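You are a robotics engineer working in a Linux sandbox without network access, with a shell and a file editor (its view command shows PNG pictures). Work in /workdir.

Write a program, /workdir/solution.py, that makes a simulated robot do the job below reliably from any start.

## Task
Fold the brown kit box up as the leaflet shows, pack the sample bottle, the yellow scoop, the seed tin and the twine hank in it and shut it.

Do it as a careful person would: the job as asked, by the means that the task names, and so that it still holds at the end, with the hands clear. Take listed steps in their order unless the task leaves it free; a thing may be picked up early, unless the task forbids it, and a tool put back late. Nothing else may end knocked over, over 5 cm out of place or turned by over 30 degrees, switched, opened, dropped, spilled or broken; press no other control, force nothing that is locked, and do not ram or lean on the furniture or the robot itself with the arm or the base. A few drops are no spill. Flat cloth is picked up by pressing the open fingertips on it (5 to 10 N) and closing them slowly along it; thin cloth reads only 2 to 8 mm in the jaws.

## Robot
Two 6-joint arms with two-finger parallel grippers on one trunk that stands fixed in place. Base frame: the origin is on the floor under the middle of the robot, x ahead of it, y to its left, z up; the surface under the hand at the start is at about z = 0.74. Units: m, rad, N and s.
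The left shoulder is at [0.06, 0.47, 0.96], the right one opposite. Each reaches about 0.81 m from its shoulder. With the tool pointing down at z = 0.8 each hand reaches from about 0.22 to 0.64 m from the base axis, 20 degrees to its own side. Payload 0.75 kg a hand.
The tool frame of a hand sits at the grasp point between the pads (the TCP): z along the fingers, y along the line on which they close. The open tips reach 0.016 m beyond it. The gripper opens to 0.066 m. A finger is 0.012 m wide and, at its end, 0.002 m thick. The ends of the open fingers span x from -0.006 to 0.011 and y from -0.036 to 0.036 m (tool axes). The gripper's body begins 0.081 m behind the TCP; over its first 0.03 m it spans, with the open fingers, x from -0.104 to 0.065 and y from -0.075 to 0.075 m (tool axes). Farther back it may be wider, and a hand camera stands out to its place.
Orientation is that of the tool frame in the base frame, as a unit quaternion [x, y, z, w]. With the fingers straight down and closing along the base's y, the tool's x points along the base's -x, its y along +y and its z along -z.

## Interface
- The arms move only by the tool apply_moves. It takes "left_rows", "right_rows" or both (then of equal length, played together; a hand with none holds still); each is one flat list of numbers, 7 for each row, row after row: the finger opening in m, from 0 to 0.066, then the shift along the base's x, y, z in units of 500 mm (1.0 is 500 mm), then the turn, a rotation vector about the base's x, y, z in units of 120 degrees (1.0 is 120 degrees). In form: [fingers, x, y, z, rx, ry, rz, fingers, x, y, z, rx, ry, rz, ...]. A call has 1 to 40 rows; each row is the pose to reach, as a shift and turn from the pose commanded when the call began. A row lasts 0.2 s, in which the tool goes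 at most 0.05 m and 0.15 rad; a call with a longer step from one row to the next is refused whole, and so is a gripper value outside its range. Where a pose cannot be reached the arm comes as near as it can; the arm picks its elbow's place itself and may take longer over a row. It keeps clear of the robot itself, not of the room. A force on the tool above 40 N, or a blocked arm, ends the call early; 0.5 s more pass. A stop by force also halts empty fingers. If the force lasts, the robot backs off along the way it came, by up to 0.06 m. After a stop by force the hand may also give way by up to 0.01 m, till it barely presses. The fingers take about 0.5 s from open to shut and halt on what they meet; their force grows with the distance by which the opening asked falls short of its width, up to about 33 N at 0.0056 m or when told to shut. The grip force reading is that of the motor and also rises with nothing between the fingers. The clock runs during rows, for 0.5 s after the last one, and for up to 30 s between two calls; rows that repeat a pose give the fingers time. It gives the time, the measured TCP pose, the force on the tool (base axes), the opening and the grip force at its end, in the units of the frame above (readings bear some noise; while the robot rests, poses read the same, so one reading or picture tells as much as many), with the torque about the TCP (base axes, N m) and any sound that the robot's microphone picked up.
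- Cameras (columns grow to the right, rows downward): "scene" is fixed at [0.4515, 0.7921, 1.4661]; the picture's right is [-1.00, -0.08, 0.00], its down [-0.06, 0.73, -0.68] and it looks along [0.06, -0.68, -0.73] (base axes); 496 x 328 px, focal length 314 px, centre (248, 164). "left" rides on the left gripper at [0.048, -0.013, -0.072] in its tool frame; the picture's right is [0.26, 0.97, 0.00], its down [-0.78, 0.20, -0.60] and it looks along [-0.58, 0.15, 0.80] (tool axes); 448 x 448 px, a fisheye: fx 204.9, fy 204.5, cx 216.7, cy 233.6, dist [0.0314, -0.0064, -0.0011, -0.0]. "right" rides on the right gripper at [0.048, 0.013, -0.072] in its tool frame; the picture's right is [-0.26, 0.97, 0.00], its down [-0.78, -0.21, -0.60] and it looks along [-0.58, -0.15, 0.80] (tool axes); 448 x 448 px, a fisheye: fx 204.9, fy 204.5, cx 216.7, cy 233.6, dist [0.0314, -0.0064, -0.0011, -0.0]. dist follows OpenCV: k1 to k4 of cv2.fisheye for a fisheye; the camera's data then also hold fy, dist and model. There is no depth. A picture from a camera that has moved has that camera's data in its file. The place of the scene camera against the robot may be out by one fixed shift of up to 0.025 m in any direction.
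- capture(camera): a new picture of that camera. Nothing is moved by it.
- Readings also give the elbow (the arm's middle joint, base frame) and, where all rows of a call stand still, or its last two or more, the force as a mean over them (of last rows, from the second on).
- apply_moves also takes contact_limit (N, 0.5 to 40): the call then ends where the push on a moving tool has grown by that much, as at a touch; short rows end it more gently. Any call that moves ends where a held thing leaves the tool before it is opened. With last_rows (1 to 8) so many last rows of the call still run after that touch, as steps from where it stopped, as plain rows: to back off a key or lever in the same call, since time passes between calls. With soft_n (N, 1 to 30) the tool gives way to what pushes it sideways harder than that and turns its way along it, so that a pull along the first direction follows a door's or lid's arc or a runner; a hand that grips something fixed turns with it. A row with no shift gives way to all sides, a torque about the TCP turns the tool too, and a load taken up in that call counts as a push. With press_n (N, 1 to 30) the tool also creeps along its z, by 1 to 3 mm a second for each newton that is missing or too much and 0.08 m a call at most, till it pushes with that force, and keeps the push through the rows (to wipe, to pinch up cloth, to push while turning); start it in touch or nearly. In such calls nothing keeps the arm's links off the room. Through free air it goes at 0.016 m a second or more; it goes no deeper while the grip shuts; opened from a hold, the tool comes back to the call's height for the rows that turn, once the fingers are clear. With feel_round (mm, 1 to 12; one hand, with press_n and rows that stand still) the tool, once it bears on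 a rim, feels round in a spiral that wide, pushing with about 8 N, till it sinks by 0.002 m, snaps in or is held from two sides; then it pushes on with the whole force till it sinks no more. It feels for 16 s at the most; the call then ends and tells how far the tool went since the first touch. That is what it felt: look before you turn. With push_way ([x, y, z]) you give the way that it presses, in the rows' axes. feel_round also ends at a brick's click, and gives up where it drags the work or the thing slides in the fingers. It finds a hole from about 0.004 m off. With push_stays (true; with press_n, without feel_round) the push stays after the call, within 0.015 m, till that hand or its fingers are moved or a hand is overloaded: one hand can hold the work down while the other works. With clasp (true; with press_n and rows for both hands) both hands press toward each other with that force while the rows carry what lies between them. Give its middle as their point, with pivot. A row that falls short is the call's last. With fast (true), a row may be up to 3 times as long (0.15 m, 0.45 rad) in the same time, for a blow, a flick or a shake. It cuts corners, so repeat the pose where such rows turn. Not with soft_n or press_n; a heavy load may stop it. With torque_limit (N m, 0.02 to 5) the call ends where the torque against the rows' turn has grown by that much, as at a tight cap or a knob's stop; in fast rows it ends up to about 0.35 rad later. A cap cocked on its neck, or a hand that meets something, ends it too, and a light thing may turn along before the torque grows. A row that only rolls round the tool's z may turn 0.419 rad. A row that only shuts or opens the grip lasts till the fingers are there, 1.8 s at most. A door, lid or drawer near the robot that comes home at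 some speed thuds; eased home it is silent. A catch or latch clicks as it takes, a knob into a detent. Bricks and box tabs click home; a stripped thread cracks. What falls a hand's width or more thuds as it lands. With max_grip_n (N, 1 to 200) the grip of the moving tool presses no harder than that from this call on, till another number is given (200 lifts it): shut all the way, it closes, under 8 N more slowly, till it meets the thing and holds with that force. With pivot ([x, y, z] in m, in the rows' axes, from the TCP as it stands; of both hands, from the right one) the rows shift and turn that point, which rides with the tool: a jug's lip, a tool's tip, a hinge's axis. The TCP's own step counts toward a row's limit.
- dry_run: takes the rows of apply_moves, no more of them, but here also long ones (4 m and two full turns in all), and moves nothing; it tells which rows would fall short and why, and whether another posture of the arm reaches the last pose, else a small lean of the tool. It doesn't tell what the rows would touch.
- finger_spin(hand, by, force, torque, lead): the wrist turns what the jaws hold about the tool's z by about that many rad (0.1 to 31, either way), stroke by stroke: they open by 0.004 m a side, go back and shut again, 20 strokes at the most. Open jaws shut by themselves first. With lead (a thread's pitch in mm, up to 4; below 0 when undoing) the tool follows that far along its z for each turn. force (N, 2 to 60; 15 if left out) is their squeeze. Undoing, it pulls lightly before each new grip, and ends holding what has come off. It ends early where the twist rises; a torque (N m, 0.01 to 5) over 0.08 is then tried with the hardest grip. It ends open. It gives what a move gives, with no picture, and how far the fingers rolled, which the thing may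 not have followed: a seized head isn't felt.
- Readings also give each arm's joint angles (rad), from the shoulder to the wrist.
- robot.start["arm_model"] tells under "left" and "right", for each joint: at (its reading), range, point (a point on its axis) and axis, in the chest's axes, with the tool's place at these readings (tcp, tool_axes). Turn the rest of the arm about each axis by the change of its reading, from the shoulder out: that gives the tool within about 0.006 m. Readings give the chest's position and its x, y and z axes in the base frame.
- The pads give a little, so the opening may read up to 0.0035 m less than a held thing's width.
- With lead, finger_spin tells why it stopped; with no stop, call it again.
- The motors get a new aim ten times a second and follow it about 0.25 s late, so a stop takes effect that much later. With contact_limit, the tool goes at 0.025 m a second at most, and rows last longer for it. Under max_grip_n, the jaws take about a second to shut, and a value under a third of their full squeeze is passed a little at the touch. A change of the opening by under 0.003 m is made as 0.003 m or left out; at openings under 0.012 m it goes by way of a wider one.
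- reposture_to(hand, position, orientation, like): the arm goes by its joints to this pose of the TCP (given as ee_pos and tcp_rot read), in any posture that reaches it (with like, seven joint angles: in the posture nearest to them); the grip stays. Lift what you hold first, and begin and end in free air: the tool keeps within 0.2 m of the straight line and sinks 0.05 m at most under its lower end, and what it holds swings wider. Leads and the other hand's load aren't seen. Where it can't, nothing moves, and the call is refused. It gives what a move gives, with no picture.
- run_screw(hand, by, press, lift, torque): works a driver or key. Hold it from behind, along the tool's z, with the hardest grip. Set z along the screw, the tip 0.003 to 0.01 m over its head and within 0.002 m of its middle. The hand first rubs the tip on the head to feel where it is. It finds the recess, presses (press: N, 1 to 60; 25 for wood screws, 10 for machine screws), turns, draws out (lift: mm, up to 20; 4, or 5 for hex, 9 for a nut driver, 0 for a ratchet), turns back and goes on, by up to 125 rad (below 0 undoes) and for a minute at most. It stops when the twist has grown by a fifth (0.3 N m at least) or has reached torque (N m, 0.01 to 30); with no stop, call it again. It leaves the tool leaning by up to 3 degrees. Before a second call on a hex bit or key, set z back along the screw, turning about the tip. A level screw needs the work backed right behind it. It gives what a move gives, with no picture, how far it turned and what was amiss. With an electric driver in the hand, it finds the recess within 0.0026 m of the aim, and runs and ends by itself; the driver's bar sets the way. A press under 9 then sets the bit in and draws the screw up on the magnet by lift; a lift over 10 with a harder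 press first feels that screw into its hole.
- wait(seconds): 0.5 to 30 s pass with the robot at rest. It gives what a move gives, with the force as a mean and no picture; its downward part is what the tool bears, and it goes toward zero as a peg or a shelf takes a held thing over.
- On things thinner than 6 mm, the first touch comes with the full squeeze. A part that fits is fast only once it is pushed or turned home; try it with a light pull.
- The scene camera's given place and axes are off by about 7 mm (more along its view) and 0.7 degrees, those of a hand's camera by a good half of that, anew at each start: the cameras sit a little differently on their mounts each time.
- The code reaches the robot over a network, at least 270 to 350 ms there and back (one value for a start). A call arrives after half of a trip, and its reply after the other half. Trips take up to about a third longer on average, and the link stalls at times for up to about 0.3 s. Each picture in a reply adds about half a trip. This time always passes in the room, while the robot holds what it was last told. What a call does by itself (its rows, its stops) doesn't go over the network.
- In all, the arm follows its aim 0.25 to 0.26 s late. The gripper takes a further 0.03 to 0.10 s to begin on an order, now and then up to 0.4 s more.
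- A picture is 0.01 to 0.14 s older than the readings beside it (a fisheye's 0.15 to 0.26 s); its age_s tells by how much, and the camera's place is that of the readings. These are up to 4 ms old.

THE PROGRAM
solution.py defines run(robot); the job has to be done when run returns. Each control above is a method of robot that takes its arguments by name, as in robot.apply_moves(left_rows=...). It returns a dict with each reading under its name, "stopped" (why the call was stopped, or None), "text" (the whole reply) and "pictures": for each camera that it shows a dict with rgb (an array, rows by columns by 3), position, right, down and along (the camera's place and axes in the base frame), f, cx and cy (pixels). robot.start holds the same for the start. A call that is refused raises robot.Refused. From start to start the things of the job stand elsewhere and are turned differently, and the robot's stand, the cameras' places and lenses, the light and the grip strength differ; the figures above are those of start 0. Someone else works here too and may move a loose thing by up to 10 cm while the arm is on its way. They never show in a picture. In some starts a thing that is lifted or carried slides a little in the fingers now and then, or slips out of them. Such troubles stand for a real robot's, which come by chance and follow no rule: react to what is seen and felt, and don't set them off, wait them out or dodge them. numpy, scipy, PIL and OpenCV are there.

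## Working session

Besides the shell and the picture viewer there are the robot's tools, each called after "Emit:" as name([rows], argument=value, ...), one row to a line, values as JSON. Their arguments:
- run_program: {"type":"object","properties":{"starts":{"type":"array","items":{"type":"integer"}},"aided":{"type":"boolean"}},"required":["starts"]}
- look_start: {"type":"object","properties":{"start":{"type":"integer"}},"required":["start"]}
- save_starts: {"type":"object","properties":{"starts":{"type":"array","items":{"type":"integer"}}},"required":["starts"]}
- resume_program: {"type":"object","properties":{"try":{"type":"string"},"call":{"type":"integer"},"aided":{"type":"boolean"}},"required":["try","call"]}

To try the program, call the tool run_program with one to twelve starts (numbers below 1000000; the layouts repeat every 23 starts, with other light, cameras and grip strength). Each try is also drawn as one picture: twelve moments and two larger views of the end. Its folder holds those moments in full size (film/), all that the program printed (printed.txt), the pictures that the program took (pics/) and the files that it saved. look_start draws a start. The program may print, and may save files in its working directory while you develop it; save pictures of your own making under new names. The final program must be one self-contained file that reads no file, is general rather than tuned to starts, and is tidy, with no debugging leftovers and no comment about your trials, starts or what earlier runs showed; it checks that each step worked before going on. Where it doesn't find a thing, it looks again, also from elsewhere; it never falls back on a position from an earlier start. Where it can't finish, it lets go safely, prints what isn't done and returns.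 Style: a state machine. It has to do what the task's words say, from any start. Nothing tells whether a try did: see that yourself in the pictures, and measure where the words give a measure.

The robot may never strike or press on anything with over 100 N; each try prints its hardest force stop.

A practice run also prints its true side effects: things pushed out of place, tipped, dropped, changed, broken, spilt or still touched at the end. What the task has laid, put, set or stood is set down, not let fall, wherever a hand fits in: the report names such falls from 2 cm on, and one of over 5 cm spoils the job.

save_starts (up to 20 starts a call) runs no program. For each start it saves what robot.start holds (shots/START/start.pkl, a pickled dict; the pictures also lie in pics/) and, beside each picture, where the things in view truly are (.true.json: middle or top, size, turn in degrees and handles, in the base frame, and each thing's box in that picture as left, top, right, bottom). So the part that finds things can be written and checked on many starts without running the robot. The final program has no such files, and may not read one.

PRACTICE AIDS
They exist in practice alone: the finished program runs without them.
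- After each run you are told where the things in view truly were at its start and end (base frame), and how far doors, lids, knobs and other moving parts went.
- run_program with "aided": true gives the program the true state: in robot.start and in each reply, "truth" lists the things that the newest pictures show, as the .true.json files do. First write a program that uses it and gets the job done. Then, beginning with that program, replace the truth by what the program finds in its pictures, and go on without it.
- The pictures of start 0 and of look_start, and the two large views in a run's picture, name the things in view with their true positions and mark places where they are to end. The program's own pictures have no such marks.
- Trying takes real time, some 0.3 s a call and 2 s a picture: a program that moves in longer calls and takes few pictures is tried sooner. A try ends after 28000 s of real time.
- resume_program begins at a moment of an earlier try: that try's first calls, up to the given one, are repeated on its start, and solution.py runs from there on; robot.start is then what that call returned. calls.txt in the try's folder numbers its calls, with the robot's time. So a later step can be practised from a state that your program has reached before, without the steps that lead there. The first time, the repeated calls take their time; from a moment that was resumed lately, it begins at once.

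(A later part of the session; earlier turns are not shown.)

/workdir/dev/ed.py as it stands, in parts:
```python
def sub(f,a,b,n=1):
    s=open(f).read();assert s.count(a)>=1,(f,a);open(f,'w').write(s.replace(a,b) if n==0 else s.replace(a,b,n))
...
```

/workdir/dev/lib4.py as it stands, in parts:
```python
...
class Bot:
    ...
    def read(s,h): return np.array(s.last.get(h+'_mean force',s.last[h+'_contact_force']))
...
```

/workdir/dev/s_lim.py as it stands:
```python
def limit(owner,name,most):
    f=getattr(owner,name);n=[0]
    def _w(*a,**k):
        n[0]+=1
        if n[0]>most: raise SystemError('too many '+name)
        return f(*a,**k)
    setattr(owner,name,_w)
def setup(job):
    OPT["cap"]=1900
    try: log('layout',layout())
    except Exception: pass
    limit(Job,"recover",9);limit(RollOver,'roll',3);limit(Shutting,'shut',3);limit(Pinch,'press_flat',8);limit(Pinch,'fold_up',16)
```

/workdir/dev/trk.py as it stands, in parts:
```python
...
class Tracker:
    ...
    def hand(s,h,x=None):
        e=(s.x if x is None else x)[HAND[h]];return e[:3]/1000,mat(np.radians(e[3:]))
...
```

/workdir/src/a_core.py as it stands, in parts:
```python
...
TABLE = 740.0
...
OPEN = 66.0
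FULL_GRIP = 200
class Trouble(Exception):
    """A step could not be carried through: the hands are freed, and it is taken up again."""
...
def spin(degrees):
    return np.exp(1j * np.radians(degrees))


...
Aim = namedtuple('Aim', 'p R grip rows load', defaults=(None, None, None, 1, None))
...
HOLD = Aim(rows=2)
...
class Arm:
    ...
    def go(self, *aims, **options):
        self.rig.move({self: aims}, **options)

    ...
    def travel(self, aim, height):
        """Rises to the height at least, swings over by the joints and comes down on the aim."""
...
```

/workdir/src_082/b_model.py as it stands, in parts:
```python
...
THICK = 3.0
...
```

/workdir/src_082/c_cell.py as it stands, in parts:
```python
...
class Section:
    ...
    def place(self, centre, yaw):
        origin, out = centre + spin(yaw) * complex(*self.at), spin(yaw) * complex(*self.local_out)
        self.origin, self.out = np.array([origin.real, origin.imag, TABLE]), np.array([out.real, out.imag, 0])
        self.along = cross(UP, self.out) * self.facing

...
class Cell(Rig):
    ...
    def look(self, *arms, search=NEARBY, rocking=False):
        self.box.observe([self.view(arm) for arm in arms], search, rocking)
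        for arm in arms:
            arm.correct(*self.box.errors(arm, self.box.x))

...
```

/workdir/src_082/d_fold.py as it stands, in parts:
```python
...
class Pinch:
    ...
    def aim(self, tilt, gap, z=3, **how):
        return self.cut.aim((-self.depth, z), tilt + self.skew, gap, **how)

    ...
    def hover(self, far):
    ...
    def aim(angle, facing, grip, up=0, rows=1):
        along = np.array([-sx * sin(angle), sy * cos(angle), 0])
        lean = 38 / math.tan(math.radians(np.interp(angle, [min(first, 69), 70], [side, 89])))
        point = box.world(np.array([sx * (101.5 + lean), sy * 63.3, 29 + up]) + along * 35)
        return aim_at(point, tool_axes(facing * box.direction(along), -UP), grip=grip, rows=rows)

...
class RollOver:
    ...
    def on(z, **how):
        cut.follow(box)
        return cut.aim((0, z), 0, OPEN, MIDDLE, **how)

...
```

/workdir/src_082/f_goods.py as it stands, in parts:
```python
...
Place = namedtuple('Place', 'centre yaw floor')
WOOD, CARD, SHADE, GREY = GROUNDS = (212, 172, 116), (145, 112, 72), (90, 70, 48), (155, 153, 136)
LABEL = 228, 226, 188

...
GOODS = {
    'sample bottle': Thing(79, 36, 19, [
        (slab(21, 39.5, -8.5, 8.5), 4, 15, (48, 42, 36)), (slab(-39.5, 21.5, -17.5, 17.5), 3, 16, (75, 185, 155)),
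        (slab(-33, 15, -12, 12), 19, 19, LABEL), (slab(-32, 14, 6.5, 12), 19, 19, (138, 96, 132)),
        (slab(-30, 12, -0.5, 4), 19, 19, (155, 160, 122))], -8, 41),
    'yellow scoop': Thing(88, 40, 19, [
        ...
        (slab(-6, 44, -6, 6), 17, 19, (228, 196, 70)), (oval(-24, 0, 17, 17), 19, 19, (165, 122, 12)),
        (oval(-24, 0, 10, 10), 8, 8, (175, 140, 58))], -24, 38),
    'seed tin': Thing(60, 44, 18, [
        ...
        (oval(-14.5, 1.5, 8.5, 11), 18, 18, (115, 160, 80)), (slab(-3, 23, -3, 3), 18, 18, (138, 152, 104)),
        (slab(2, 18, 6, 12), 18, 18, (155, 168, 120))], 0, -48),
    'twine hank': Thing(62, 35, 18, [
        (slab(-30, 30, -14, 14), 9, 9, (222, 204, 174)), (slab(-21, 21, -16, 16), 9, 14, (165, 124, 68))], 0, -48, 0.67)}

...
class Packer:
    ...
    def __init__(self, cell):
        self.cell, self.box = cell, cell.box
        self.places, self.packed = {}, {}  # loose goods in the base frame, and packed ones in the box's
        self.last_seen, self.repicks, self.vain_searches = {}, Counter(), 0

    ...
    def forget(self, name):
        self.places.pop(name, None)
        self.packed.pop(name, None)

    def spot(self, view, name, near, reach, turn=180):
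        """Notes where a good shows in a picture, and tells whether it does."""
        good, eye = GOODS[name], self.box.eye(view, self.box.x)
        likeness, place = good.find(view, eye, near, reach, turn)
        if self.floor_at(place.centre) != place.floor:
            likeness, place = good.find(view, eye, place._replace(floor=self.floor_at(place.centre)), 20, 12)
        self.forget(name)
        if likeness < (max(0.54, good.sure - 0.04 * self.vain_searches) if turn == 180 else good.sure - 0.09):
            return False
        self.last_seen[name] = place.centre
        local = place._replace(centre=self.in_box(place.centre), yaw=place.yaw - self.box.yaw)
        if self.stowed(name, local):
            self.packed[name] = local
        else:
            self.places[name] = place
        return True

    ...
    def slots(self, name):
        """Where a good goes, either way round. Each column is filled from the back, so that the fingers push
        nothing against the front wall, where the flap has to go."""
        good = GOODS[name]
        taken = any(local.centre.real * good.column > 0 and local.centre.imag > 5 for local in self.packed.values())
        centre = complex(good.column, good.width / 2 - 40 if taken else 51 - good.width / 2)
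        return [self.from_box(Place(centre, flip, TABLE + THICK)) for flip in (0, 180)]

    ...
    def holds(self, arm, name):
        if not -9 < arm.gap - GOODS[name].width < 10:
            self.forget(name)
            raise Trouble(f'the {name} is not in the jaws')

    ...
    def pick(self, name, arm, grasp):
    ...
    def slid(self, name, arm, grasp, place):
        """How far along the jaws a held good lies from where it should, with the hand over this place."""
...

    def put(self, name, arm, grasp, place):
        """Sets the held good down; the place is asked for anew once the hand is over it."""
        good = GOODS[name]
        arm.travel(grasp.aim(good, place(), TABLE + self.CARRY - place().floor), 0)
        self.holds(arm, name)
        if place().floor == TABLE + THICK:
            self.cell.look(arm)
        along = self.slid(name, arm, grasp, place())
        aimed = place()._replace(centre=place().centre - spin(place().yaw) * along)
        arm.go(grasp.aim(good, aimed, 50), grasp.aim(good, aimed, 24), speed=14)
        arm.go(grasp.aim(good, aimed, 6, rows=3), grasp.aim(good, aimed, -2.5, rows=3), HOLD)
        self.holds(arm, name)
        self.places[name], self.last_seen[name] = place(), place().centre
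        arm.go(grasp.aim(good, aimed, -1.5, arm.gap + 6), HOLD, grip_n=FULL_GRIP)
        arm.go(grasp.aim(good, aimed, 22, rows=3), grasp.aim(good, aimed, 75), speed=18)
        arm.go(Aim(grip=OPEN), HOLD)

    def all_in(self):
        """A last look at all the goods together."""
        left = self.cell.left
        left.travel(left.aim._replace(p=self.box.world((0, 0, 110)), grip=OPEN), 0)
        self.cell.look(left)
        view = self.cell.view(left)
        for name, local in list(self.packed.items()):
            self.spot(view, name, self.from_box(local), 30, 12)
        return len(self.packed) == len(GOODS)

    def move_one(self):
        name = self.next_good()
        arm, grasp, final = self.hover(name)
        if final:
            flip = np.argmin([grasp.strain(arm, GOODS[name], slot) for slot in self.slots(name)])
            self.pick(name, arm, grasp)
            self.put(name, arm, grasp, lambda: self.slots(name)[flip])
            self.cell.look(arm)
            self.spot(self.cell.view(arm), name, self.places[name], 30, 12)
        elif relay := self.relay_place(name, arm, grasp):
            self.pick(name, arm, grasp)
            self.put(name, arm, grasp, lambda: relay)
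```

```bash
cd /workdir && wc -l src/*; cat src/d_fold.py
```

```text
   382 src/a_core.py
   439 src/b_model.py
   267 src/c_cell.py
   490 src/d_fold.py
   225 src/e_lid.py
   347 src/f_goods.py
   170 src/g_job.py
    98 src/z_dev.py
  2418 total


# ------------------------------------------------------------------------------------------------ folding
SIDES, WINGS = ('right side', 'left side'), ('right wing', 'left wing')
FRONT_EARS, BACK_EARS = ('right front ear', 'left front ear'), ('right back ear', 'left back ear')

# A fold's crease and length; the squeeze, the inward push and the angle to bend it to, each for the first lift and
# for later ones; the angle that it should keep, and how far from the crease the fingertip presses at most.
Fold = namedtuple('Fold', 'hinge out length squeeze inward end keep far')
FOLDS = {'inner': Fold((0, -109.5), (0, -1), 46.5, (12, 9), (12, 8), (55, 60), 16, 20),
         'front': Fold((0, -66.5), (0, -1), 46, (11, 9), (11, 7), (42, 88), 35, 26),
         'flap': Fold((30, 232.5), (0, 1), 35, (14, 7), (13, 7), (46, 92), 36, 40),
         **{n: Fold(PANELS[n].hinge, PANELS[n].out, 43.5, (10.5, 6), (7, 6), (42, 140), 62, 26) for n in SIDES},
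         **{n: Fold(PANELS[n].hinge, PANELS[n].out, 34.2, (11, 6), (7, 6), (42, 164), 85, 38) for n in WINGS}}


def bend(box, name):
    """A fold's angle; the inner wall's counts with that of the narrow wall top on which it hangs."""
    return box[name] + (box['top'] if name == 'inner' else 0)


def kept(angle):
    """The angle that a crease springs back to."""
    return max(0, 0.58 * angle - 6.5)


def stepped(openings, last):
    """The jaws only make steps of over 3 mm, so an opening is kept till the next differs by that much."""
    out = []
    for opening in openings:
        last = opening if abs(opening - last) > 3.1 else last
        out.append(last)
    return out


def pinch_reach(cut):
    return [cut.aim((-u, z), tilt, gap) for u, z, tilt, gap in
            ((18, 60, 0, 66), (18, 3, -3, 66), (18, 3, 18, 58), (22, 3, 34, 48), (45, 3, 50, 28))]


def ease(cell, centres, yaws, name):
    """How well the left arm works at a fold, for boxes at these places: up to 1, and under 0 where it cannot."""
    fold, shoulder = FOLDS[name], complex(*cell.left.shoulder[:2])
    hinge, out = centres + spin(yaws) * complex(*fold.hinge), spin(yaws) * complex(*fold.out)
    edge, wrist, radius = hinge + out * (fold.length + 4), hinge - out * 170, abs(hinge - shoulder)
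    across = np.degrees(abs(np.angle(out / (hinge - shoulder))))
    return np.min([(radius - 300) / 90, (560 - radius) / 70, (hinge.real - 310) / 20, (545 - hinge.imag) / 20,
                   (across - 52) / 35, 0.3 + (165 - across) / 45, (edge.real - 305) / 15, (545 - edge.imag) / 15,
                   (575 - abs(wrist - shoulder)) / 70, (abs(wrist - shoulder) - 240) / 50, (wrist.real - 270) / 30,
                   (660 - wrist.real) / 30, np.ones_like(radius)], 0)


def arrange(cell, names):
    """Moves the box, if need be, to where one of these folds can be worked well, and tells which."""
    box = cell.box
    has_wall = max(box[side] for side in SIDES) > 60

    def margin(name, centre, yaw):
        cuts = (Section(*FOLDS[name][:2], facing, centre, yaw) for facing in (1, -1))
        return max(cell.left.margin(pinch_reach(cut)) for cut in cuts)

    x, y, turn = (a.ravel() for a in np.meshgrid(np.arange(330, 570, 10), np.arange(160, 530, 10),
                                                 np.arange(-175, 176, 5) if has_wall else 0))
    centres, yaws = np.r_[box.centre, x + 1j * y], box.yaw + np.r_[0, turn]
    eases = np.array([ease(cell, centres, yaws, name) for name in names])
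    merit = eases.max(0) + 0.3 * (eases.min(0) > 0.6) - abs(yaws - box.yaw) / 600 - abs(centres - box.centre) / 1000
    merit[0] += 0.4 if has_wall or max(box[side] for side in SIDES) < 8 else 1
    order = np.argsort(-merit)[:12000]
    order = order[(order == 0) | cell.has_room(centres[order], yaws[order])]
    for k in [*order[:150], *order[150:6000:15], 0]:
        name = names[eases[:, k].argmax()]
        if margin(name, centres[k], yaws[k]) < (0.14 if k else 0.06):
            continue
        if k and has_wall:
            plan = cell.plan_carry(centres[k], yaws[k])
            if plan is None:
                continue
            cell.carry(*plan)
        elif k:
            cell.drag(centres[k])
        return name
    raise Trouble('no place where the fold can be reached')


class Pinch:
    """Folds a panel up with the left hand: one fingertip presses on the card inside the crease, the other finger
    bites the panel's edge, and the hand rolls about the first."""
    Row = namedtuple('Row', 'angle tilt gap')
    FLAT = 9
    skews = {}  # for each fold, how much more the hand seems to be tilted than it is

    def __init__(self, cell, name):
        self.cell, self.hand, self.box, self.name, self.fold = cell, cell.left, cell.box, name, FOLDS[name]
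        self.cut = cell.section(*self.fold[:2], pinch_reach)
        self.depth, self.tilt, self.skew, self.rows = 0, 0, self.skews.get(name.replace('front', 'inner'), 0), []

    @property
    def angle(self):
        return bend(self.box, self.name)

    def outline(self, angle):
        """The panel's outer face; the front wall's includes the wall top."""
        links = [(43, angle), (7, angle + self.box['top'])] if self.name == 'front' else [(self.fold.length, angle)]
        joint, points = np.array([0, 1.5]), []
        for length, a in links:
            points += [joint + heading(a) * s + heading(a - 90) * 1.5 for s in np.linspace(0, length, int(length) + 2)]
            joint = joint + heading(a) * length
        return np.array(points)

    def room(self, far):
        return min(OPEN - 2.7 - self.outline(min(self.angle, 90))[:, 0].max(), far)

    def row(self, angle, tilt):
        face = self.outline(angle) + [self.depth, -3]
        touched = face @ heading(tilt + 90) > -0.3
        touched[-1] = True
        return self.Row(angle, tilt, (face @ heading(tilt))[touched].max())

    def lean(self, angle, bite):
        """The tilt at which the panel's edge lies so far up the outer finger."""
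        edge = self.outline(min(angle, 110))[-1] + [self.depth, -3]
        tilt = bearing(edge) - math.degrees(math.asin(min(bite / np.linalg.norm(edge), 1))) + max(0, angle - 110) * 0.6
        return min(tilt, 50, max(12, bearing(self.outline(angle)[-10] + [self.depth, -3])) if angle > 100 else 50)

    def aim(self, tilt, gap, z=3, **how):
        return self.cut.aim((-self.depth, z), tilt + self.skew, gap, **how)

    def level(self, gap):
        """The tilt at which the outer fingertip just clears the table while the inner one stands on the card."""
        return -math.degrees((THICK - 0.45) / gap)

    def hover(self, far):
        hand, box = self.hand, self.box

        def above():
            self.cut.follow(box)
            self.depth, height = self.room(far), max(25, self.outline(self.angle)[-1, 1] + 15)
            if self.name == 'front':
                edge = wall_point(box['front'], box['top'], box['inner'], 42)
                self.depth, height = min(self.depth, 58 - max(edge[0], 0)), max(edge[1] + 25, 70)
            return self.aim(0, OPEN, height)

        self.cell.approach(hand, above)
        way = [above(), self.aim(0, OPEN, 9 + 21 * sin(self.angle) * (self.name == 'front'))]
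        self.depth = self.room(far)
        hand.go(*way, self.aim(0, OPEN, 8, rows=1 + 3 * (self.name == 'front')), speed=14)

    def land(self, far):
        self.cut.follow(self.box)
        self.depth, self.tilt, self.rows = self.room(far), self.level(OPEN) + 1.2, []
        self.hand.go(self.aim(self.tilt, OPEN, 8), self.aim(self.tilt, OPEN), self.aim(self.tilt, OPEN, down=16, rows=2),
                     HOLD, speed=8)
        self.cell.look(self.hand)
        self.cut.follow(self.box)
        u, z = self.cut.tips(self.hand)[0]
        if abs(z - 3) > 6 or u > -5:
            raise Trouble('the fingertip missed the card')
        self.depth = -u
        self.anchor(OPEN)

    def anchor(self, gap):
        """Takes the inner fingertip's place as the pivot. Where it has drifted, it has taken the box along."""
        hand, cut, before = self.hand, self.cut, self.cut.origin
        tip = hand.fingertips()[::cut.facing][0]
        hand.displace(tip - hand.aim.p - hand.aim.R @ (TIPS - [0, cut.facing * gap / 2, 0]))
        cut.origin = tip + cut.out * self.depth - UP * THICK
        if self.rows and not self.cell.pin:
            self.box.moved(self.box.centre + complex(*(cut.origin - before)[:2]), self.box.yaw, 3)

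    def rock(self, tip, span):
        """Stands on one fingertip, and tells how high that seems to be."""
        point = (-self.depth, THICK) if tip == INNER else (OPEN - self.depth, 0)
        self.hand.go(self.cut.aim(point, self.skew + self.level(OPEN) - tip * span, OPEN, tip, down=14, rows=3), HOLD)
        return self.cut.tips(self.hand)[tip == OUTER][1], self.cut.tilt(self.hand)

    def feel_table(self):
        """Rocks from the card to the table: the heights at which the fingertips touch tell the hand's true tilt."""
        for span in (1.4,) if self.name in self.skews else (4, 1.2):
            rise, turn = np.subtract(self.rock(OUTER, span), self.rock(INNER, span))
            self.skew = self.skews[self.name] = math.degrees((rise + THICK) / (OPEN + 170 * math.radians(turn)))

    def bite(self):
        """Shuts on the edge of a panel that lies nearly flat, as low down as can be. Tells whether it has hold."""
        hand, fold, edge = self.hand, self.fold, self.outline(max(self.angle, 0))[:, 0].max()
        gap = min(self.depth + edge, OPEN - 3.1)
        if self.name != 'front':
            self.feel_table()
            hand.go(self.aim(self.level(gap), gap, down=21, inward=fold.inward[0], rows=2), HOLD)
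            self.tilt = 2 * self.level(gap) + self.skew - self.cut.tilt(hand)
        hand.go(self.aim(self.tilt, gap, down=21, inward=fold.inward[0]), Aim(grip=gap - 9), HOLD, grip_n=fold.squeeze[0])
        if hand.squeeze < 0.6 * fold.squeeze[0] or hand.gap - edge < 1:
            return False
        self.depth = hand.gap - edge + 1
        self.anchor(hand.gap + 1)
        return True

    def roll_up(self, start, angles):
        """Rolls through these angles, the jaws asked to shut further than the panel lets them."""
        fold, (first, bite, extra) = self.fold, start
        rows = [self.row(a, self.lean(a, bite + np.clip((a - 55) * 0.12, 0, max(0, 14 - bite)))
                         + extra * max(0, 1 - (a - first) / 70)) for a in angles]
        deep = first > self.FLAT
        grips = stepped([min(row.gap - (np.interp(row.angle, [65, 100], [6, 3]) if deep else 11), self.hand.aim.grip)
                         for row in rows], self.hand.aim.grip)
        downs = np.interp(angles, [20, 55, 90], [21, 18, 15])
        aims = [self.aim(row.tilt, row.gap, grip=grip, down=down, inward=np.interp(row.angle, [130, 160], [fold.inward[deep], 1.5]))
                for row, grip, down in zip(rows, grips, downs)]
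        self.hand.go(aims[0], *([Aim(rows=3)] if deep and not self.rows else []), *aims[1:], grip_n=fold.squeeze[deep])
        self.rows += rows
        self.anchor(rows[-1].gap)

    def lift(self):
        """Bends the panel as far as its bite allows: a flat one only so far that it can be taken deeper next time."""
        first = max(0, float(self.angle))
        bite = self.outline(first)[-1, 1]
        start = first, bite, max(self.tilt - self.lean(first, bite), -20) if first < 60 else 0
        end = self.fold.end[first > self.FLAT]
        angles = [first - 2.5 * (first > 12)]
        while angles[-1] < end:
            angles.append(min(end, angles[-1] + (2.5 if angles[-1] < min(first + 25, 50) else 4.5 if angles[-1] < 70 else 7)))
        for stage in np.split(angles[1:], np.searchsorted(angles[1:], [a for a in (22, 56, 85, 115) if first + 8 < a < end - 12])):
            self.roll_up(start, stage)
            if first <= self.FLAT and self.hand.squeeze < 3 and stage[-1] < end:
                self.rows = []
                break
        return first > self.FLAT

    def lower(self, again=False):
        """Lets the panel back slowly, for one that snaps back loses its fold; then opens."""
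        tilt, gap = self.cut.tilt(self.hand) - self.skew, self.hand.gap
        rows = [row for row in self.rows if not self.hand.unsure or row.tilt < tilt - 1]
        rest = kept(rows[-1].angle) if rows else 0
        rows = [row for row in rows[-2::-1] if row.angle > rest - 2]
        rows = [row for k, row in enumerate(rows) if row.angle > 70 or row.angle < rest + 8 or k % 2]
        grips = stepped([max(row.gap - 3, gap - 4) for row in rows], self.hand.aim.grip)
        way = [self.aim(row.tilt, row.gap, grip=grip, down=10, inward=np.clip((row.angle - rest) / 4, 0, 2.5))
               for row, grip in zip(rows, grips)]
        tilt, gap = rows[-1][1:] if rows else (tilt, gap)
        level = self.level(OPEN)
        self.box.doubt(self.name, 0 if rest < 70 else 10, max([self.angle + 5] + [kept(row.angle) + 20 for row in self.rows]))
        self.box.loosen([0, 1, 5], [4, 4, 2])
        try:
            self.hand.go(*way, self.aim(tilt, gap, grip=gap + 5, down=4, rows=2),
                         self.aim(max(level, tilt - 8), min(OPEN, gap + 16), 6, rows=2),
                         self.aim(level, OPEN, 8, rows=2), *([HOLD] if rest < 30 else []), grip_n=FULL_GRIP)
        except Stopped:
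            if again:
                raise
            self.lower(again=True)

    def leave(self):
        height = self.outline(90)[-1, 1] + 18 + 42 * (self.name == 'front')
        self.hand.go(self.aim(0, OPEN, height), self.cut.aim((-55, height + 65), 0, OPEN, MIDDLE), HOLD, speed=35)
        self.cell.look(self.hand)

    def fold_up(self):
        self.hover(self.fold.far)
        for _ in range(6):
            self.land(self.fold.far)
            if self.angle <= self.FLAT and not self.bite():
                gap = self.hand.gap
                self.hand.go(self.aim(self.tilt, gap, grip=gap + 3, rows=2), self.aim(self.tilt, gap, 9, grip=gap + 3),
                             self.aim(0, OPEN, 9, rows=2), grip_n=FULL_GRIP)
                continue
            try:
                done = self.lift()
            except Stopped:
                done = True
            self.lower()
            if done or self.hand.unsure:
                break
            self.cell.look(self.hand)
            if self.angle > self.fold.keep + 3:
                break
        self.leave()

    def press_flat(self, peak, hardest):
        """Bends a side wall right over and presses it down to this angle, so that it springs back only till upright.
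        That takes a firm push near its edge, for its ears stand on the card and have to give way."""
        hand, cut = self.hand, self.cut
        self.hover(55)
        self.land(55)
        first, lever = self.angle, min(40, 0.82 * self.depth)

        def pressed(angle):
            tip = heading(angle) * lever + heading(angle - 90) * 1.5 + [self.depth, -4]
            return self.Row(angle, bearing(tip), np.linalg.norm(tip))

        def follow(rows, downs, bear):
            grips = stepped([row.gap - 1.5 for row in rows[::-1]], 99)[::-1]
            hand.go(*(self.aim(row.tilt, row.gap, grip=grip, down=down, inward=(0.25 + 0.06 * bear) * down, bear=bear)
                      for row, grip, down in zip(rows, grips, np.linspace(*downs, len(rows)))), HOLD)
            self.rows += rows

        rows = [self.row(a, min(self.tilt + (a - first + 3) * 0.9, pressed(131).tilt)) for a in np.linspace(first - 3, 131, 12)]
        with suppress(Stopped):
            for part in (rows[:6], rows[6:]):
                follow(part, (14, 14), INNER)
                self.anchor(part[-1].gap)
            follow([pressed(a) for a in np.linspace(133, 146, 5)], (16, 24), 0)
            if lever > 39:
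                follow([pressed(a) for a in np.linspace(148, peak, 7)], (25, hardest), 0.8)
        self.lower()
        for ear in ('front ear', 'back ear'):
            self.box.doubt(self.name.replace('side', ear), -55, 3)
        self.leave()

    def scoop(self, gap):
        """Lifts the inner wall with the outer finger, till the other can stand on the front wall."""
        hand, cut = self.hand, self.cut

        def beyond(z):
            cut.follow(self.box)
            return cut.aim((self.outline(self.angle)[-1, 0] + 5, z), -25, gap, OUTER)

        self.cell.approach(hand, lambda: beyond(55))
        way = [beyond(55), beyond(6), cut.aim((9, 6), -25, gap, OUTER, inward=4, down=2, rows=7)]
        for inward in (4, 2.5, 1):
            self.box.doubt('inner', 15, 85)
            hand.go(*way, cut.aim((-20, 3), 0, gap, inward=inward, down=4, rows=4),
                    cut.aim((-20, 3), 0, gap, inward=inward, down=15, rows=2), HOLD)
            self.cell.look(hand)
            cut.follow(self.box)
            self.depth = -cut.tips(hand)[0][0]
            if self.depth < 27:
                break
            way = [cut.aim((-21, 5), 0, gap, inward=2, rows=2), cut.aim((-17, 6), 0, gap, rows=2)]
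        if not 7 < self.depth < 38:
            raise Trouble('the fingertip missed the front wall')
        self.anchor(gap)

    def curl(self):
        """Creases the narrow wall top rather than the inner wall that hangs on it: the jaws squeeze that wall close to
        its crease, and the hand rolls, which draws it upward while bending it over."""
        hand = self.hand
        self.scoop(42)
        tilts, gaps = np.linspace([0, self.depth + 6], [35, 0.8 * self.depth + 1.5], 10).T
        self.rows = [self.Row(90 + tilt, tilt, gap) for tilt, gap in zip(tilts, gaps)]
        self.box.doubts['inner'] = [{'top': 0.75 * whole, 'inner': 0.25 * whole} for whole in np.arange(25, 110, 3.5)]
        self.box.loosen([0, 1, 5], [4, 4, 2])
        hand.go(self.aim(0, 42, down=21, inward=6), self.aim(0, gaps[0] + 3, down=21, inward=7, rows=4), HOLD)
        self.anchor(gaps[0] + 3)
        hand.go(*(self.aim(tilt, gap, grip=grip, down=22, inward=13)
                  for tilt, gap, grip in zip(tilts, gaps, stepped(gaps[::-1] - 6, 99)[::-1])), HOLD, grip_n=25)
        self.anchor(gaps[-1])
        hand.go(*(self.aim(tilt, gap + 3, down=12, inward=3) for _, tilt, gap in self.rows[:0:-2]),
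                self.aim(0, min(OPEN, self.depth + 40), down=6, rows=5), self.aim(0, OPEN, 8, rows=2), grip_n=FULL_GRIP)
        self.leave()


def turn_ear(cell, name):
    """Takes an ear of an upright side by its faces and turns it well past square, so that it stays square."""
    hand, box = cell.left, cell.box
    sx, sy = np.sign(PANELS[name].hinge)
    first, side = box[name], box[PANELS[name].parent]

    def aim(angle, facing, grip, up=0, rows=1):
        along = np.array([-sx * sin(angle), sy * cos(angle), 0])
        lean = 38 / math.tan(math.radians(np.interp(angle, [min(first, 69), 70], [side, 89])))
        point = box.world(np.array([sx * (101.5 + lean), sy * 63.3, 29 + up]) + along * 35)
        return aim_at(point, tool_axes(facing * box.direction(along), -UP), grip=grip, rows=rows)

    def farthest(facing):
        angles = np.arange(first, 164, 4)
        margins = [hand.margin([aim(a, facing, 0) for a in np.linspace(first, end, 5)]) for end in angles]
        return max([-99] + [a for a, margin in zip(angles, margins) if margin > 0.05])

    facing = max((1, -1), key=farthest)
    end = min(163, farthest(facing) + 2)
    if end < first + 20:
        raise Trouble('the ear is out of the wrist\'s reach')
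    hand.travel(aim(first, facing, 26, 35), cell.headroom())
    cell.look(hand)
    first, rest = box[name], kept(end) + 3.5
    hand.go(aim(first, facing, 26, 35), aim(first, facing, 26), aim(first, facing, 0, rows=2), Aim(rows=3), speed=16, grip_n=12)
    if not 0.8 < hand.gap < 7:
        box.doubt(name, -55, 100)
        raise Trouble('the ear is not in the jaws')
    box.doubt(name, first, rest + 20)
    there, back = (np.linspace(a, b, int(abs(b - a) / 8) + 2) for a, b in ((first, end), (end, rest)))
    hand.go(*(aim(a, facing, 0) for a in there), HOLD, turn=0.14)
    hand.go(*(aim(a, facing, 0) for a in back), aim(rest, facing, 20, rows=3), aim(rest, facing, 20, 35), HOLD,
            turn=0.14, grip_n=FULL_GRIP)
    cell.look(hand)


def wall_point(front, top, inner, s):
    """A point on the inner wall's outer face, s from its crease, in the front wall's section."""
    whole = front + top + inner
    return [0, 1.5] + heading(front) * 43 + heading(front + top) * 7 + heading(whole) * s + heading(whole - 90) * 1.5


ROLLED = {'front': 89, 'top': 80, 'inner': 98}
LOCKED = {'front': 90, 'top': 85, 'inner': 94, **dict.fromkeys(SIDES + FRONT_EARS, 89.5)}


class RollOver:
    """Stands the front wall up with the outer fingertip, sweeps the inner wall over the ears with the other, and
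    brings its tabs home."""

    def __init__(self, cell):
        self.cell, self.hand, self.box = cell, cell.left, cell.box
        self.cut = cell.section((0, -66.5), (0, -1), lambda cut: [
            cut.aim(point, tilt, gap, OUTER) for point, tilt, gap in (((75, 85), -42, 40), ((3, 33), -42, 40), ((2, 5), 8, 10))])
        self.inward, self.down = 6, 6.5

    def aim(self, point, tilt, gap, bear=OUTER, more_in=0, more_down=0, **how):
        return self.cut.aim(point, tilt, gap, OUTER, inward=self.inward + more_in, down=self.down + more_down, bear=bear, **how)

    def trim(self, point, tilt, gap, bear=OUTER):
        """Corrects the pushes by how the wall stands and by the fingertip's height."""
        tip = self.cut.tips(self.hand)[1]
        self.inward += np.clip(0.45 * (87 - bearing(tip - [1.5, 1.5])), -3, 3)
        self.down += np.clip(0.6 * (tip[1] - point[1]), -4, 4)
        self.hand.go(self.aim(point, tilt, gap, bear))

    def sweep(self):
        hand, box, cut, aim = self.hand, self.box, self.cut, self.aim

        def touch():
            return wall_point(box['front'], box['top'], box['inner'], np.interp(bend(box, 'inner'), [62, 82], [24, 16]))

        def outside(clear, up):
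            cut.follow(box)
            return cut.aim(touch() + [clear, up], -42, 40)

        self.cell.approach(hand, lambda: outside(12, 45))
        first, last = complex(*touch()), -26 + 60j
        arc = [(first * (last / first) ** part, part) for part in np.linspace(0, 1, 8)[:-1]]
        hand.go(outside(12, 45), outside(12, 0))
        hand.go(*(cut.aim((p.real, p.imag), -42, 40, inward=1 + 4.5 * part, down=4 * part) for p, part in arc),
                aim((3, 33), -42, 40, 0, more_down=-2), aim((2.2, 34), -18, 38, 0), HOLD, speed=8)
        self.trim((2.2, 34), -18, 38, 0)
        self.inward, self.down = self.inward - 2, self.down + 2
        hand.go(aim((2.2, 31), -7, 34.5, -0.4), aim((2.2, 26), 0, 29, -0.6, rows=3), HOLD, speed=8)
        self.trim((2.2, 26), 0, 29, -0.6)

    def squeeze_home(self):
        """The tabs stand on the base short of their slots. A squeeze at the inner wall's foot pushes them along, while
        the hand rolls so that it also drags that wall upward."""
        hand, aim, point, clicks = self.hand, self.aim, (4.5, 10), self.cell.clicks
        self.inward -= 1
        hand.go(aim(point, 8, 30, -0.6, rows=4), HOLD, speed=8)
        self.down += np.clip(0.6 * (self.cut.tips(hand)[1][1] - point[1]), -4, 4)
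        hand.go(aim(point, 8, 27, -0.6, -2, grip=22, rows=2), aim(point, 8, 25, -0.6, -3, grip=0, rows=2),
                aim((1.5, 10), -2, 12, -0.6, -6, -4, grip=0, rows=5), HOLD, grip_n=FULL_GRIP)
        for _ in range(3):
            gap = hand.gap
            if self.cell.clicks > clicks:
                break
            if gap < 13:
                return hand.go(aim((3, 10), 6, gap, -0.6, -2, grip=0, rows=4), HOLD)
            hand.go(aim((1.5, 10), -2, gap, -0.6, -3, -3, grip=gap - 2, rows=2), aim(point, 7, gap, -0.6, -3, grip=gap - 2, rows=3),
                    aim(point, 7, gap, -0.6, -4, grip=0, rows=2), aim((1.5, 10), -2, 10, -0.6, -7, -4, grip=0, rows=4), HOLD)

    def roll(self):
        hand, box, clicks = self.hand, self.box, self.cell.clicks
        try:
            self.sweep()
            self.squeeze_home()
            p, R = hand.pose()
            hand.go(Aim(p, R, 30, 4), Aim(p + UP * 6 + self.cut.out * 6, R, OPEN, 3))
        finally:
            box.doubt('inner', 45, 130)
            sprung = [dict(choice, front=a) for choice in box.doubts['inner'][::3] for a in (38, 46, 54, 62)]
            box.doubts = {'front': [ROLLED] + sprung * (self.cell.clicks == clicks)}
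            box.loosen([0, 1, 5], [5, 5, 2])
        hand.travel(self.cut.aim((-15, 110), 0, OPEN, MIDDLE), self.cell.headroom())
        self.cell.look(hand)


def press_ridge(cell):
    """Presses on the rolled front wall till its tabs click."""
    hand, box, clicks = cell.left, cell.box, cell.clicks
    cut = cell.section((0, -63), (1, 0), lambda cut: [cut.aim((0, 46), 0, OPEN, MIDDLE)])

    def on(z, **how):
        cut.follow(box)
        return cut.aim((0, z), 0, OPEN, MIDDLE, **how)

    cell.approach(hand, lambda: on(85))
    hand.go(on(60), on(47, down=4), speed=10)
    try:
        for down in (12, 20, 27):
            if cell.clicks == clicks:
                hand.go(on(46, down=down, rows=2), HOLD)
    except Stopped:
        pass
    hand.go(on(48, rows=3), on(90), HOLD)
    cell.look(hand)
```

```bash
cd /workdir && grep -B14 -A8 "RECOVER" runs/082_start70/det.txt | grep -v " c[0-9]* \(rise\|overlook\)" | cut -c1-120;  grep -A25 "RECOVER" runs/082_start70/det.txt | grep "scoop" | cut -c1-120
```

```text
   c485 put l 34,-42,7 34,-0,7 e2 F10/-2 g41.5/42/0 mv1,-3
   c486 put l 33,-41,80 32,1,80 e3 F9/-8 g41.5/42/0 
   c487 put l 33,-53,81 33,13,81 e2 F9/-9 g66.0/66/0 
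put sample bottle l(0,0,0) c479 t1074+17 ttle:39,-19,12,0 coop:48,29,12,-3  tin:-50,-14,12,0 hank:-50,39,12,0
 #115 move_one  382,214,-14 d-2,-0,1 t0 T=94(-9) I=85(+9) 0.1s
 #116 spot bottle 0.84 417,185,346,743 r30 d0,-0,1 z752 t0
   c490 all_in l -3,-32,94 -3,34,94 e2 F16/-3 g66.0/66/0 
 #117 all_in  383,214,-15 d-1,-0,0 t0 T=94(-9) I=85(+9) 0.1s
 #118 spot e hank 0.71 345,265,346,743 r30 d-1,-0,-179 z752 t0
 #118 spot  scoop 0.85 440,230,523,743 r30 d2,0,1 z752 t0
 #118 spot ed tin 0.91 331,213,345,743 r30 d-1,0,-0 z752 t0
 #118 spot bottle 0.87 418,184,345,743 r30 d1,-1,-0 z752 t0
   c493 hover l 68,-3,70 72,63,70 e5 F16/3 g66.0/66/0 
 #119 spot  scoop 0.80 437,230,522,743 r35 d-1,0,-0 z752 t0
RECOVER the yellow scoop is not where a hand can take it
 #120 survey  382,213,-14 d-2,-1,1 t0 T=94(-9) I=85(+9) 0.1s
survey  c497 t1107+3 
 #121 spot  scoop 0.86 438,229,162,743 r190 d-0,-1,0 z752 t0
search  c499 t1110+3 
RECOVER the yellow scoop is not where a hand can take it
 #121 spot  scoop 0.86 438,229,162,743 r190 d-0,-1,0 z752 t0
 #123 spot  scoop 0.86 440,229,163,743 r30 d2,-1,1 z752 t0
```

```bash
cd /workdir && python - <<'E'
import sys;sys.path.insert(0,'dev')
from ed import *
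f='src/d_fold.py'
sub(f,"""        hand, cut = self.hand, self.cut
        self.hover(55)""","""        hand = self.hand
        self.hover(55)""")
sub(f,"""    try:
        for down in (12, 20, 27):
            if cell.clicks == clicks:
                hand.go(on(46, down=down, rows=2), HOLD)
    except Stopped:
        pass
""","""    with suppress(Stopped):
        for down in (12, 20, 27):
            if cell.clicks == clicks:
                hand.go(on(46, down=down, rows=2), HOLD)
""")
f='src/f_goods.py'
sub(f,"WOOD, CARD, SHADE, GREY = GROUNDS = (212, 172, 116), (145, 112, 72), (90, 70, 48), (155, 153, 136)\nLABEL = 228, 226, 188",
"WOOD, GREY, LABEL = (212, 172, 116), (155, 153, 136), (228, 226, 188)\nGROUNDS = WOOD, (145, 112, 72), (90, 70, 48), GREY  # the board, card in light and in shade, and the table")
sub(f,"-8, 41)","-8, 38)");sub(f,"-24, 38)","-24, 35)");sub(f,"0, -48),","0, -50),");sub(f,"0, -48, 0.67)","0, -50, 0.67)")
s=open(f).read()
a=s.index("    def put(self");b=s.index("    def all_in(")
s=s[:a]+'''    def put(self, name, arm, grasp, place):
        """Sets the held good down; the place is asked for anew once the hand is over it."""
        good = GOODS[name]
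        arm.travel(grasp.aim(good, place(), TABLE + self.CARRY - place().floor, 0), 0)
        self.holds(arm, name)
        if place().floor == TABLE + THICK:
            self.cell.look(arm)
        along = self.slid(name, arm, grasp, place())
        aimed = place()._replace(centre=place().centre - spin(place().yaw) * along)
        arm.go(grasp.aim(good, aimed, 50), grasp.aim(good, aimed, 24), speed=14)
        arm.go(grasp.aim(good, aimed, 6, rows=3), grasp.aim(good, aimed, -2.5, rows=3), HOLD)
        self.holds(arm, name)
        self.places[name], self.last_seen[name], self.held = place(), place().centre, None
        arm.go(grasp.aim(good, aimed, -1.5, arm.gap + 6), HOLD, grip_n=FULL_GRIP)
        arm.go(grasp.aim(good, aimed, 22, rows=3), grasp.aim(good, aimed, 75), speed=18)
        arm.go(Aim(grip=OPEN), HOLD)

    def take_to(self, name, arm, grasp, place):
        """Moves a good; if that fails while it is held, it is set down where it came from."""
        source, self.held = self.places[name], name
        self.pick(name, arm, grasp)
        try:
            self.put(name, arm, grasp, place)
        except Trouble:
            if self.held:
                self.put(name, arm, grasp, lambda: source)
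            raise

'''+s[b:]
open(f,'w').write(s)
sub(f,"""            self.pick(name, arm, grasp)
            self.put(name, arm, grasp, lambda: self.slots(name)[flip])
""","""            self.take_to(name, arm, grasp, lambda: self.slots(name)[flip])
""")
sub(f,"""            self.pick(name, arm, grasp)
            self.put(name, arm, grasp, lambda: relay)
""","""            self.take_to(name, arm, grasp, lambda: relay)
""")
sub(f,"""            self.forget(name)
            raise Trouble(f'the {name} is not in the jaws')""","""            self.held = None
            self.forget(name)
            raise Trouble(f'the {name} is not in the jaws')""")
sub(f,"self.last_seen, self.repicks, self.vain_searches = {}, Counter(), 0","self.held, self.last_seen, self.repicks, self.vain_searches = None, {}, Counter(), 0")
E
bash mk.sh dev/lay.py dev/s_lim.py; timeout 500 python dev/smoke.py 16 2>&1 | tail -3; sed -n '90,439p' src/b_model.py | grep -n '#\|"""' | cut -c1-170
```

```text
ABORT too many recover
end t1584 ttle:147,-307,19,46 coop:221,-230,19,46  tin:202,-372,19,46 hank:278,-293,19,46

2:AGAINST_TABLE, AGAINST_CARD, SLOT, FLUTES = range(4)  # the kinds of edge that show in a picture
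36:    """The numbers of a panel and of all that hang on it."""
41:    """Each panel's bounding planes, points along its edges, and points on its face; a point is a row of panel
42:    number, place, direction of the edge and kind."""
67:    """The blank with its creases bent to given angles."""
84:        """How far each ray goes till it meets a panel, and which panel that is."""
98:    """A Kalman filter on the edges that the hand cameras see. Its state holds the box's place, tilt and yaw, the angle
99:    of each crease, and for each arm the errors of its joints and a passing rest of error in the hand's place and turn."""
108:        self.doubts = {}  # creases that have been worked since the last look, with the angles they may now have
132:        """Points all round the panels, in the box's own axes."""
144:        """A crease may now lie anywhere in this range; for the inner wall, its own and the wall top's together."""
153:        """These creases are held by other panels from now on."""
167:        """The camera's place and axes in the base frame."""
173:        """The camera's place and axes in the box's frame."""
179:        """The points of the outline that should show: their rows, pixels, normals and what lies behind them."""
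201:        """How much each place along the normals looks like the edge sought, from 0 to 1."""
216:        """Grows with each edge that shows where this state puts it, and falls with each that does not."""
235:        """Pulls the model's edges onto the pictures'; tells how many points fit, and what share of the sure ones."""
260:        """The few places and yaws, within reach and turn of the present one, where the box best covers card colour."""
286:        """The states in which the best few, unlike choices for some creases are taken."""
298:        """Fits the panels that were left alone, then tries the doubted creases through their ranges and fits all."""
318:        """What may have changed unnoticed since the last look."""
332:        """Brings the state up to date. Where the edges don't fit, the box is looked for within the search's reach."""
```

Emit:
run_program(starts=[80,81,82,83,84,85,86,87,88,89], aided=true)

```text
start 80: the program ran to its end; ended at 1117 s after 500 calls; force stops 1, the hardest at 52 N; side effects: none; picture: runs/083_start80/film.png
truly, at the start (base frame, m): brown kit box middle [0.338, 0.261, 0.741], turned -27.0 degrees; sample bottle middle [0.522, -0.064, 0.759], turned -167.0 degrees; brown kit box inside top [0.339, 0.263, 0.743], turned -27.0 degrees; yellow scoop middle [0.418, -0.087, 0.759], turned -167.0 degrees; seed tin middle [0.511, 0.021, 0.759], turned -167.0 degrees; twine hank middle [0.404, -0.003, 0.759], turned -167.0 degrees; goods board middle [0.466, -0.03, 0.748], turned -167.0 degrees; brown kit box front wall middle [0.298, 0.183, 0.741], turned to -0.0 degrees (shut 90.0, open 0.0); brown kit box wall top middle [0.286, 0.161, 0.741], turned to -0.0 degrees (shut 90.0, open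 0.0); brown kit box right side middle [0.448, 0.204, 0.741], turned to 0.0 degrees (shut 90.0, open 0.0); brown kit box right front ear middle [0.406, 0.124, 0.741], turned to -0.0 degrees (shut 90.0, open 0.0); brown kit box inner wall middle [0.275, 0.139, 0.741], turned to -0.0 degrees (shut 90.0, open 0.0); brown kit box back wall middle [0.379, 0.339, 0.741], turned to -0.0 degrees (shut 90.0, open 0.0); brown kit box right back ear middle [0.488, 0.282, 0.741], turned to 0.0 degrees (shut 90.0, open 0.0); brown kit box left side middle [0.229, 0.318, 0.741], turned to 0.0 degrees (shut 90.0, open 0.0); brown kit box left front ear middle [0.187, 0.237, 0.741], turned to -0.0 degrees (shut 90.0, open 0.0)
truly, at the end (base frame, m): brown kit box middle [0.376, 0.17, 0.741], turned -16.0 degrees; brown kit box inside top [0.377, 0.171, 0.743], turned -16.0 degrees; brown kit box left back ear middle [0.319, 0.252, 0.763], turned to 89.3 degrees (shut 90.0, open 0.0); brown kit box back wall middle [0.394, 0.235, 0.763], turned to 87.1 degrees (shut 90.0, open 0.0); brown kit box lid middle [0.378, 0.176, 0.783], turned to 94.0 degrees (shut 90.0, open 0.0); brown kit box left lid wing middle [0.283, 0.201, 0.767], turned to 87.9 degrees (shut 90.0, open 0.0); brown kit box left side middle [0.278, 0.197, 0.763], turned to 89.4 degrees (shut 90.0, open 0.0); brown kit box wall top middle [0.359, 0.108, 0.785], turned to 82.4 degrees (shut 90.0, open 0.0); brown kit box left front ear middle [0.287, 0.129, 0.763], turned to 89.5 degrees (shut 90.0, open 0.0); brown kit box lid flap middle [0.361, 0.116, 0.765], turned to 85.5 degrees (shut 90.0, open 0.0); brown kit box inner wall middle [0.36, 0.112, 0.764], turned to 96.6 degrees (shut 90.0, open 0.0); brown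 kit box front wall middle [0.358, 0.105, 0.763], turned to 89.4 degrees (shut 90.0, open 0.0); brown kit box right side middle [0.474, 0.142, 0.763], turned to 89.4 degrees (shut 90.0, open 0.0); red tray middle [0.614, -0.39, 0.752], turned -90.0 degrees; goods board middle [0.466, -0.03, 0.748], turned -167.0 degrees; dosing cup middle [0.604, -0.58, 0.925], turned -90.0 degrees
truly, parts that move: brown kit box front wall turns from 90 (shut) to 0 (open) degrees: -0 at the start, -0.2 to 90.7 on the way, 89.4 at the end; brown kit box wall top turns from 90 (shut) to 0 (open) degrees: -0 at the start, -0 to 96.4 on the way, 82.4 at the end; brown kit box right side turns from 90 (shut) to 0 (open) degrees: 0 at the start, 0 to 161.1 on the way, 89.4 at the end; brown kit box right front ear turns from 90 (shut) to 0 (open) degrees: -0 at the start, -78.9 to 159.8 on the way, 89.5 at the end; brown kit box inner wall turns from 90 (shut) to 0 (open) degrees: -0 at the start, -0.1 to 109.6 on the way, 96.6 at the end; brown kit box back wall turns from 90 (shut) to 0 (open) degrees: -0 at the start, -0.6 to 90.6 on the way, 87.1 at the end; brown kit box right back ear turns from 90 (shut) to 0 (open) degrees: 0 at the start, -78.9 to 159.4 on the way, 89.3 at the end; brown kit box left side turns from 90 (shut) to 0 (open) degrees: 0 at the start, 0 to 160.3 on the way, 89.4 at the end

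start 81: the program ran to its end; ended at 1162 s after 535 calls; force stops 3, the hardest at 50 N; side effects: none; picture: runs/083_start81/film.png
truly, at the start (base frame, m): brown kit box middle [0.392, 0.114, 0.741], turned -32.0 degrees; sample bottle middle [0.359, -0.277, 0.759], turned 111.0 degrees; brown kit box inside top [0.393, 0.115, 0.743], turned -32.0 degrees; yellow scoop middle [0.321, -0.177, 0.759], turned 111.0 degrees; seed tin middle [0.442, -0.255, 0.759], turned 111.0 degrees; twine hank middle [0.403, -0.152, 0.759], turned 111.0 degrees; brown kit box front wall middle [0.345, 0.039, 0.741], turned to -0.0 degrees (shut 90.0, open 0.0); brown kit box wall top middle [0.332, 0.018, 0.741], turned to -0.0 degrees (shut 90.0, open 0.0); brown kit box inner wall middle [0.319, -0.003, 0.741], turned to -0.0 degrees (shut 90.0, open 0.0); brown kit box right front ear middle [0.448, -0.028, 0.741], turned to -0.0 degrees (shut 90.0, open 0.0); brown kit box left front ear middle [0.24, 0.103, 0.741], turned to -0.0 degrees (shut 90.0, open 0.0); brown kit box right side middle [0.496, 0.048, 0.741], turned to 0.0 degrees (shut 90.0, open 0.0); goods board middle [0.385, -0.218, 0.748], turned 111.0 degrees; brown kit box left side middle [0.288, 0.18, 0.741], turned to 0.0 degrees (shut 90.0, open 0.0); brown kit box back wall middle [0.439, 0.189, 0.741], turned to -0.0 degrees (shut 90.0, open 0.0); brown kit box right back ear middle [0.543, 0.122, 0.741], turned to 0.0 degrees (shut 90.0, open 0.0)
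truly, at the end (base frame, m): brown kit box middle [0.38, 0.17, 0.741], turned -17.0 degrees; brown kit box inside top [0.381, 0.172, 0.743], turned -17.0 degrees; brown kit box left back ear middle [0.324, 0.253, 0.763], turned to 89.3 degrees (shut 90.0, open 0.0); brown kit box back wall middle [0.399, 0.235, 0.763], turned to 87.2 degrees (shut 90.0, open 0.0); brown kit box left lid wing middle [0.288, 0.203, 0.766], turned to 87.4 degrees (shut 90.0, open 0.0); brown kit box lid middle [0.382, 0.177, 0.783], turned to 94.6 degrees (shut 90.0, open 0.0); brown kit box left side middle [0.283, 0.199, 0.763], turned to 89.5 degrees (shut 90.0, open 0.0); goods board middle [0.385, -0.218, 0.748], turned 111.0 degrees; brown kit box wall top middle [0.362, 0.109, 0.785], turned to 89.3 degrees (shut 90.0, open 0.0); brown kit box left front ear middle [0.291, 0.131, 0.763], turned to 89.5 degrees (shut 90.0, open 0.0); brown kit box lid flap middle [0.364, 0.117, 0.763], turned to 84.9 degrees (shut 90.0, open 0.0); brown kit box inner wall middle [0.363, 0.113, 0.764], turned to 89.7 degrees (shut 90.0, open 0.0); brown kit box front wall middle [0.361, 0.106, 0.763], turned to 89.3 degrees (shut 90.0, open 0.0); brown kit box right side middle [0.477, 0.142, 0.763], turned to 90.7 degrees (shut 90.0, open 0.0); red tray middle [0.664, -0.44, 0.752], turned -90.0 degrees
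truly, parts that move: brown kit box front wall turns from 90 (shut) to 0 (open) degrees: -0 at the start, -0.5 to 90.6 on the way, 89.3 at the end; brown kit box wall top turns from 90 (shut) to 0 (open) degrees: -0 at the start, -0 to 92.9 on the way, 89.3 at the end; brown kit box inner wall turns from 90 (shut) to 0 (open) degrees: -0 at the start, -0.2 to 110 on the way, 89.7 at the end; brown kit box right front ear turns from 90 (shut) to 0 (open) degrees: -0 at the start, -55.3 to 160.3 on the way, 89.6 at the end; brown kit box left front ear turns from 90 (shut) to 0 (open) degrees: -0 at the start, -42.7 to 160.2 on the way, 89.5 at the end; brown kit box right side turns from 90 (shut) to 0 (open) degrees: 0 at the start, 0 to 157.5 on the way, 90.7 at the end; brown kit box left side turns from 90 (shut) to 0 (open) degrees: 0 at the start, 0 to 153.5 on the way, 89.5 at the end; brown kit box back wall turns from 90 (shut) to 0 (open) degrees: -0 at the start, -1.6 to 90.5 on the way, 87.2 at the end

start 82: the program ran to its end; ended at 1133 s after 528 calls; force stops 3, the hardest at 51 N; side effects: none; picture: runs/083_start82/film.png
truly, at the start (base frame, m): brown kit box middle [0.407, 0.313, 0.741], turned 143.0 degrees; sample bottle middle [0.485, 0.026, 0.759], turned -5.0 degrees; brown kit box inside top [0.406, 0.311, 0.743], turned 143.0 degrees; yellow scoop middle [0.591, 0.017, 0.759], turned -5.0 degrees; seed tin middle [0.469, -0.058, 0.759], turned -5.0 degrees; twine hank middle [0.578, -0.067, 0.759], turned -5.0 degrees; brown kit box front wall middle [0.46, 0.383, 0.741], turned to -0.0 degrees (shut 90.0, open 0.0); brown kit box wall top middle [0.475, 0.403, 0.741], turned to -0.0 degrees (shut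 90.0, open 0.0); brown kit box inner wall middle [0.489, 0.423, 0.741], turned to -0.0 degrees (shut 90.0, open 0.0); brown kit box right front ear middle [0.363, 0.459, 0.741], turned to 0.0 degrees (shut 90.0, open 0.0); brown kit box left front ear middle [0.559, 0.311, 0.741], turned to -0.0 degrees (shut 90.0, open 0.0); brown kit box left lid wing middle [0.392, 0.106, 0.741], turned to 0.0 degrees (shut 90.0, open 0.0); brown kit box right side middle [0.308, 0.387, 0.741], turned to 0.0 degrees (shut 90.0, open 0.0); brown kit box left side middle [0.505, 0.239, 0.741], turned to 0.0 degrees (shut 90.0, open 0.0); goods board middle [0.527, -0.023, 0.748], turned -5.0 degrees; brown kit box lid flap middle [0.256, 0.113, 0.741], turned to 0.0 degrees (shut 90.0, open 0.0)
truly, at the end (base frame, m): brown kit box middle [0.37, 0.17, 0.741], turned -14.0 degrees; brown kit box inside top [0.371, 0.172, 0.743], turned -14.0 degrees; brown kit box left back ear middle [0.311, 0.25, 0.763], turned to 89.3 degrees (shut 90.0, open 0.0); brown kit box back wall middle [0.387, 0.236, 0.763], turned to 87.1 degrees (shut 90.0, open 0.0); brown kit box lid middle [0.372, 0.177, 0.783], turned to 94.3 degrees (shut 90.0, open 0.0); brown kit box left lid wing middle [0.277, 0.198, 0.767], turned to 87.5 degrees (shut 90.0, open 0.0); brown kit box left side middle [0.272, 0.195, 0.763], turned to 89.7 degrees (shut 90.0, open 0.0); brown kit box wall top middle [0.355, 0.108, 0.785], turned to 81.4 degrees (shut 90.0, open 0.0); brown kit box left front ear middle [0.283, 0.127, 0.763], turned to 89.5 degrees (shut 90.0, open 0.0); brown kit box lid flap middle [0.357, 0.116, 0.764], turned to 85.3 degrees (shut 90.0, open 0.0); brown kit box inner wall middle [0.356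, 0.112, 0.764], turned to 97.5 degrees (shut 90.0, open 0.0); brown kit box front wall middle [0.354, 0.105, 0.763], turned to 89.4 degrees (shut 90.0, open 0.0); brown kit box right lid wing middle [0.466, 0.151, 0.767], turned to 88.7 degrees (shut 90.0, open 0.0); brown kit box right side middle [0.468, 0.145, 0.763], turned to 90.9 degrees (shut 90.0, open 0.0); dosing cup middle [0.654, -0.53, 0.925], turned -90.0 degrees; lock ring middle [0.654, -0.53, 0.899], turned -90.0 degrees
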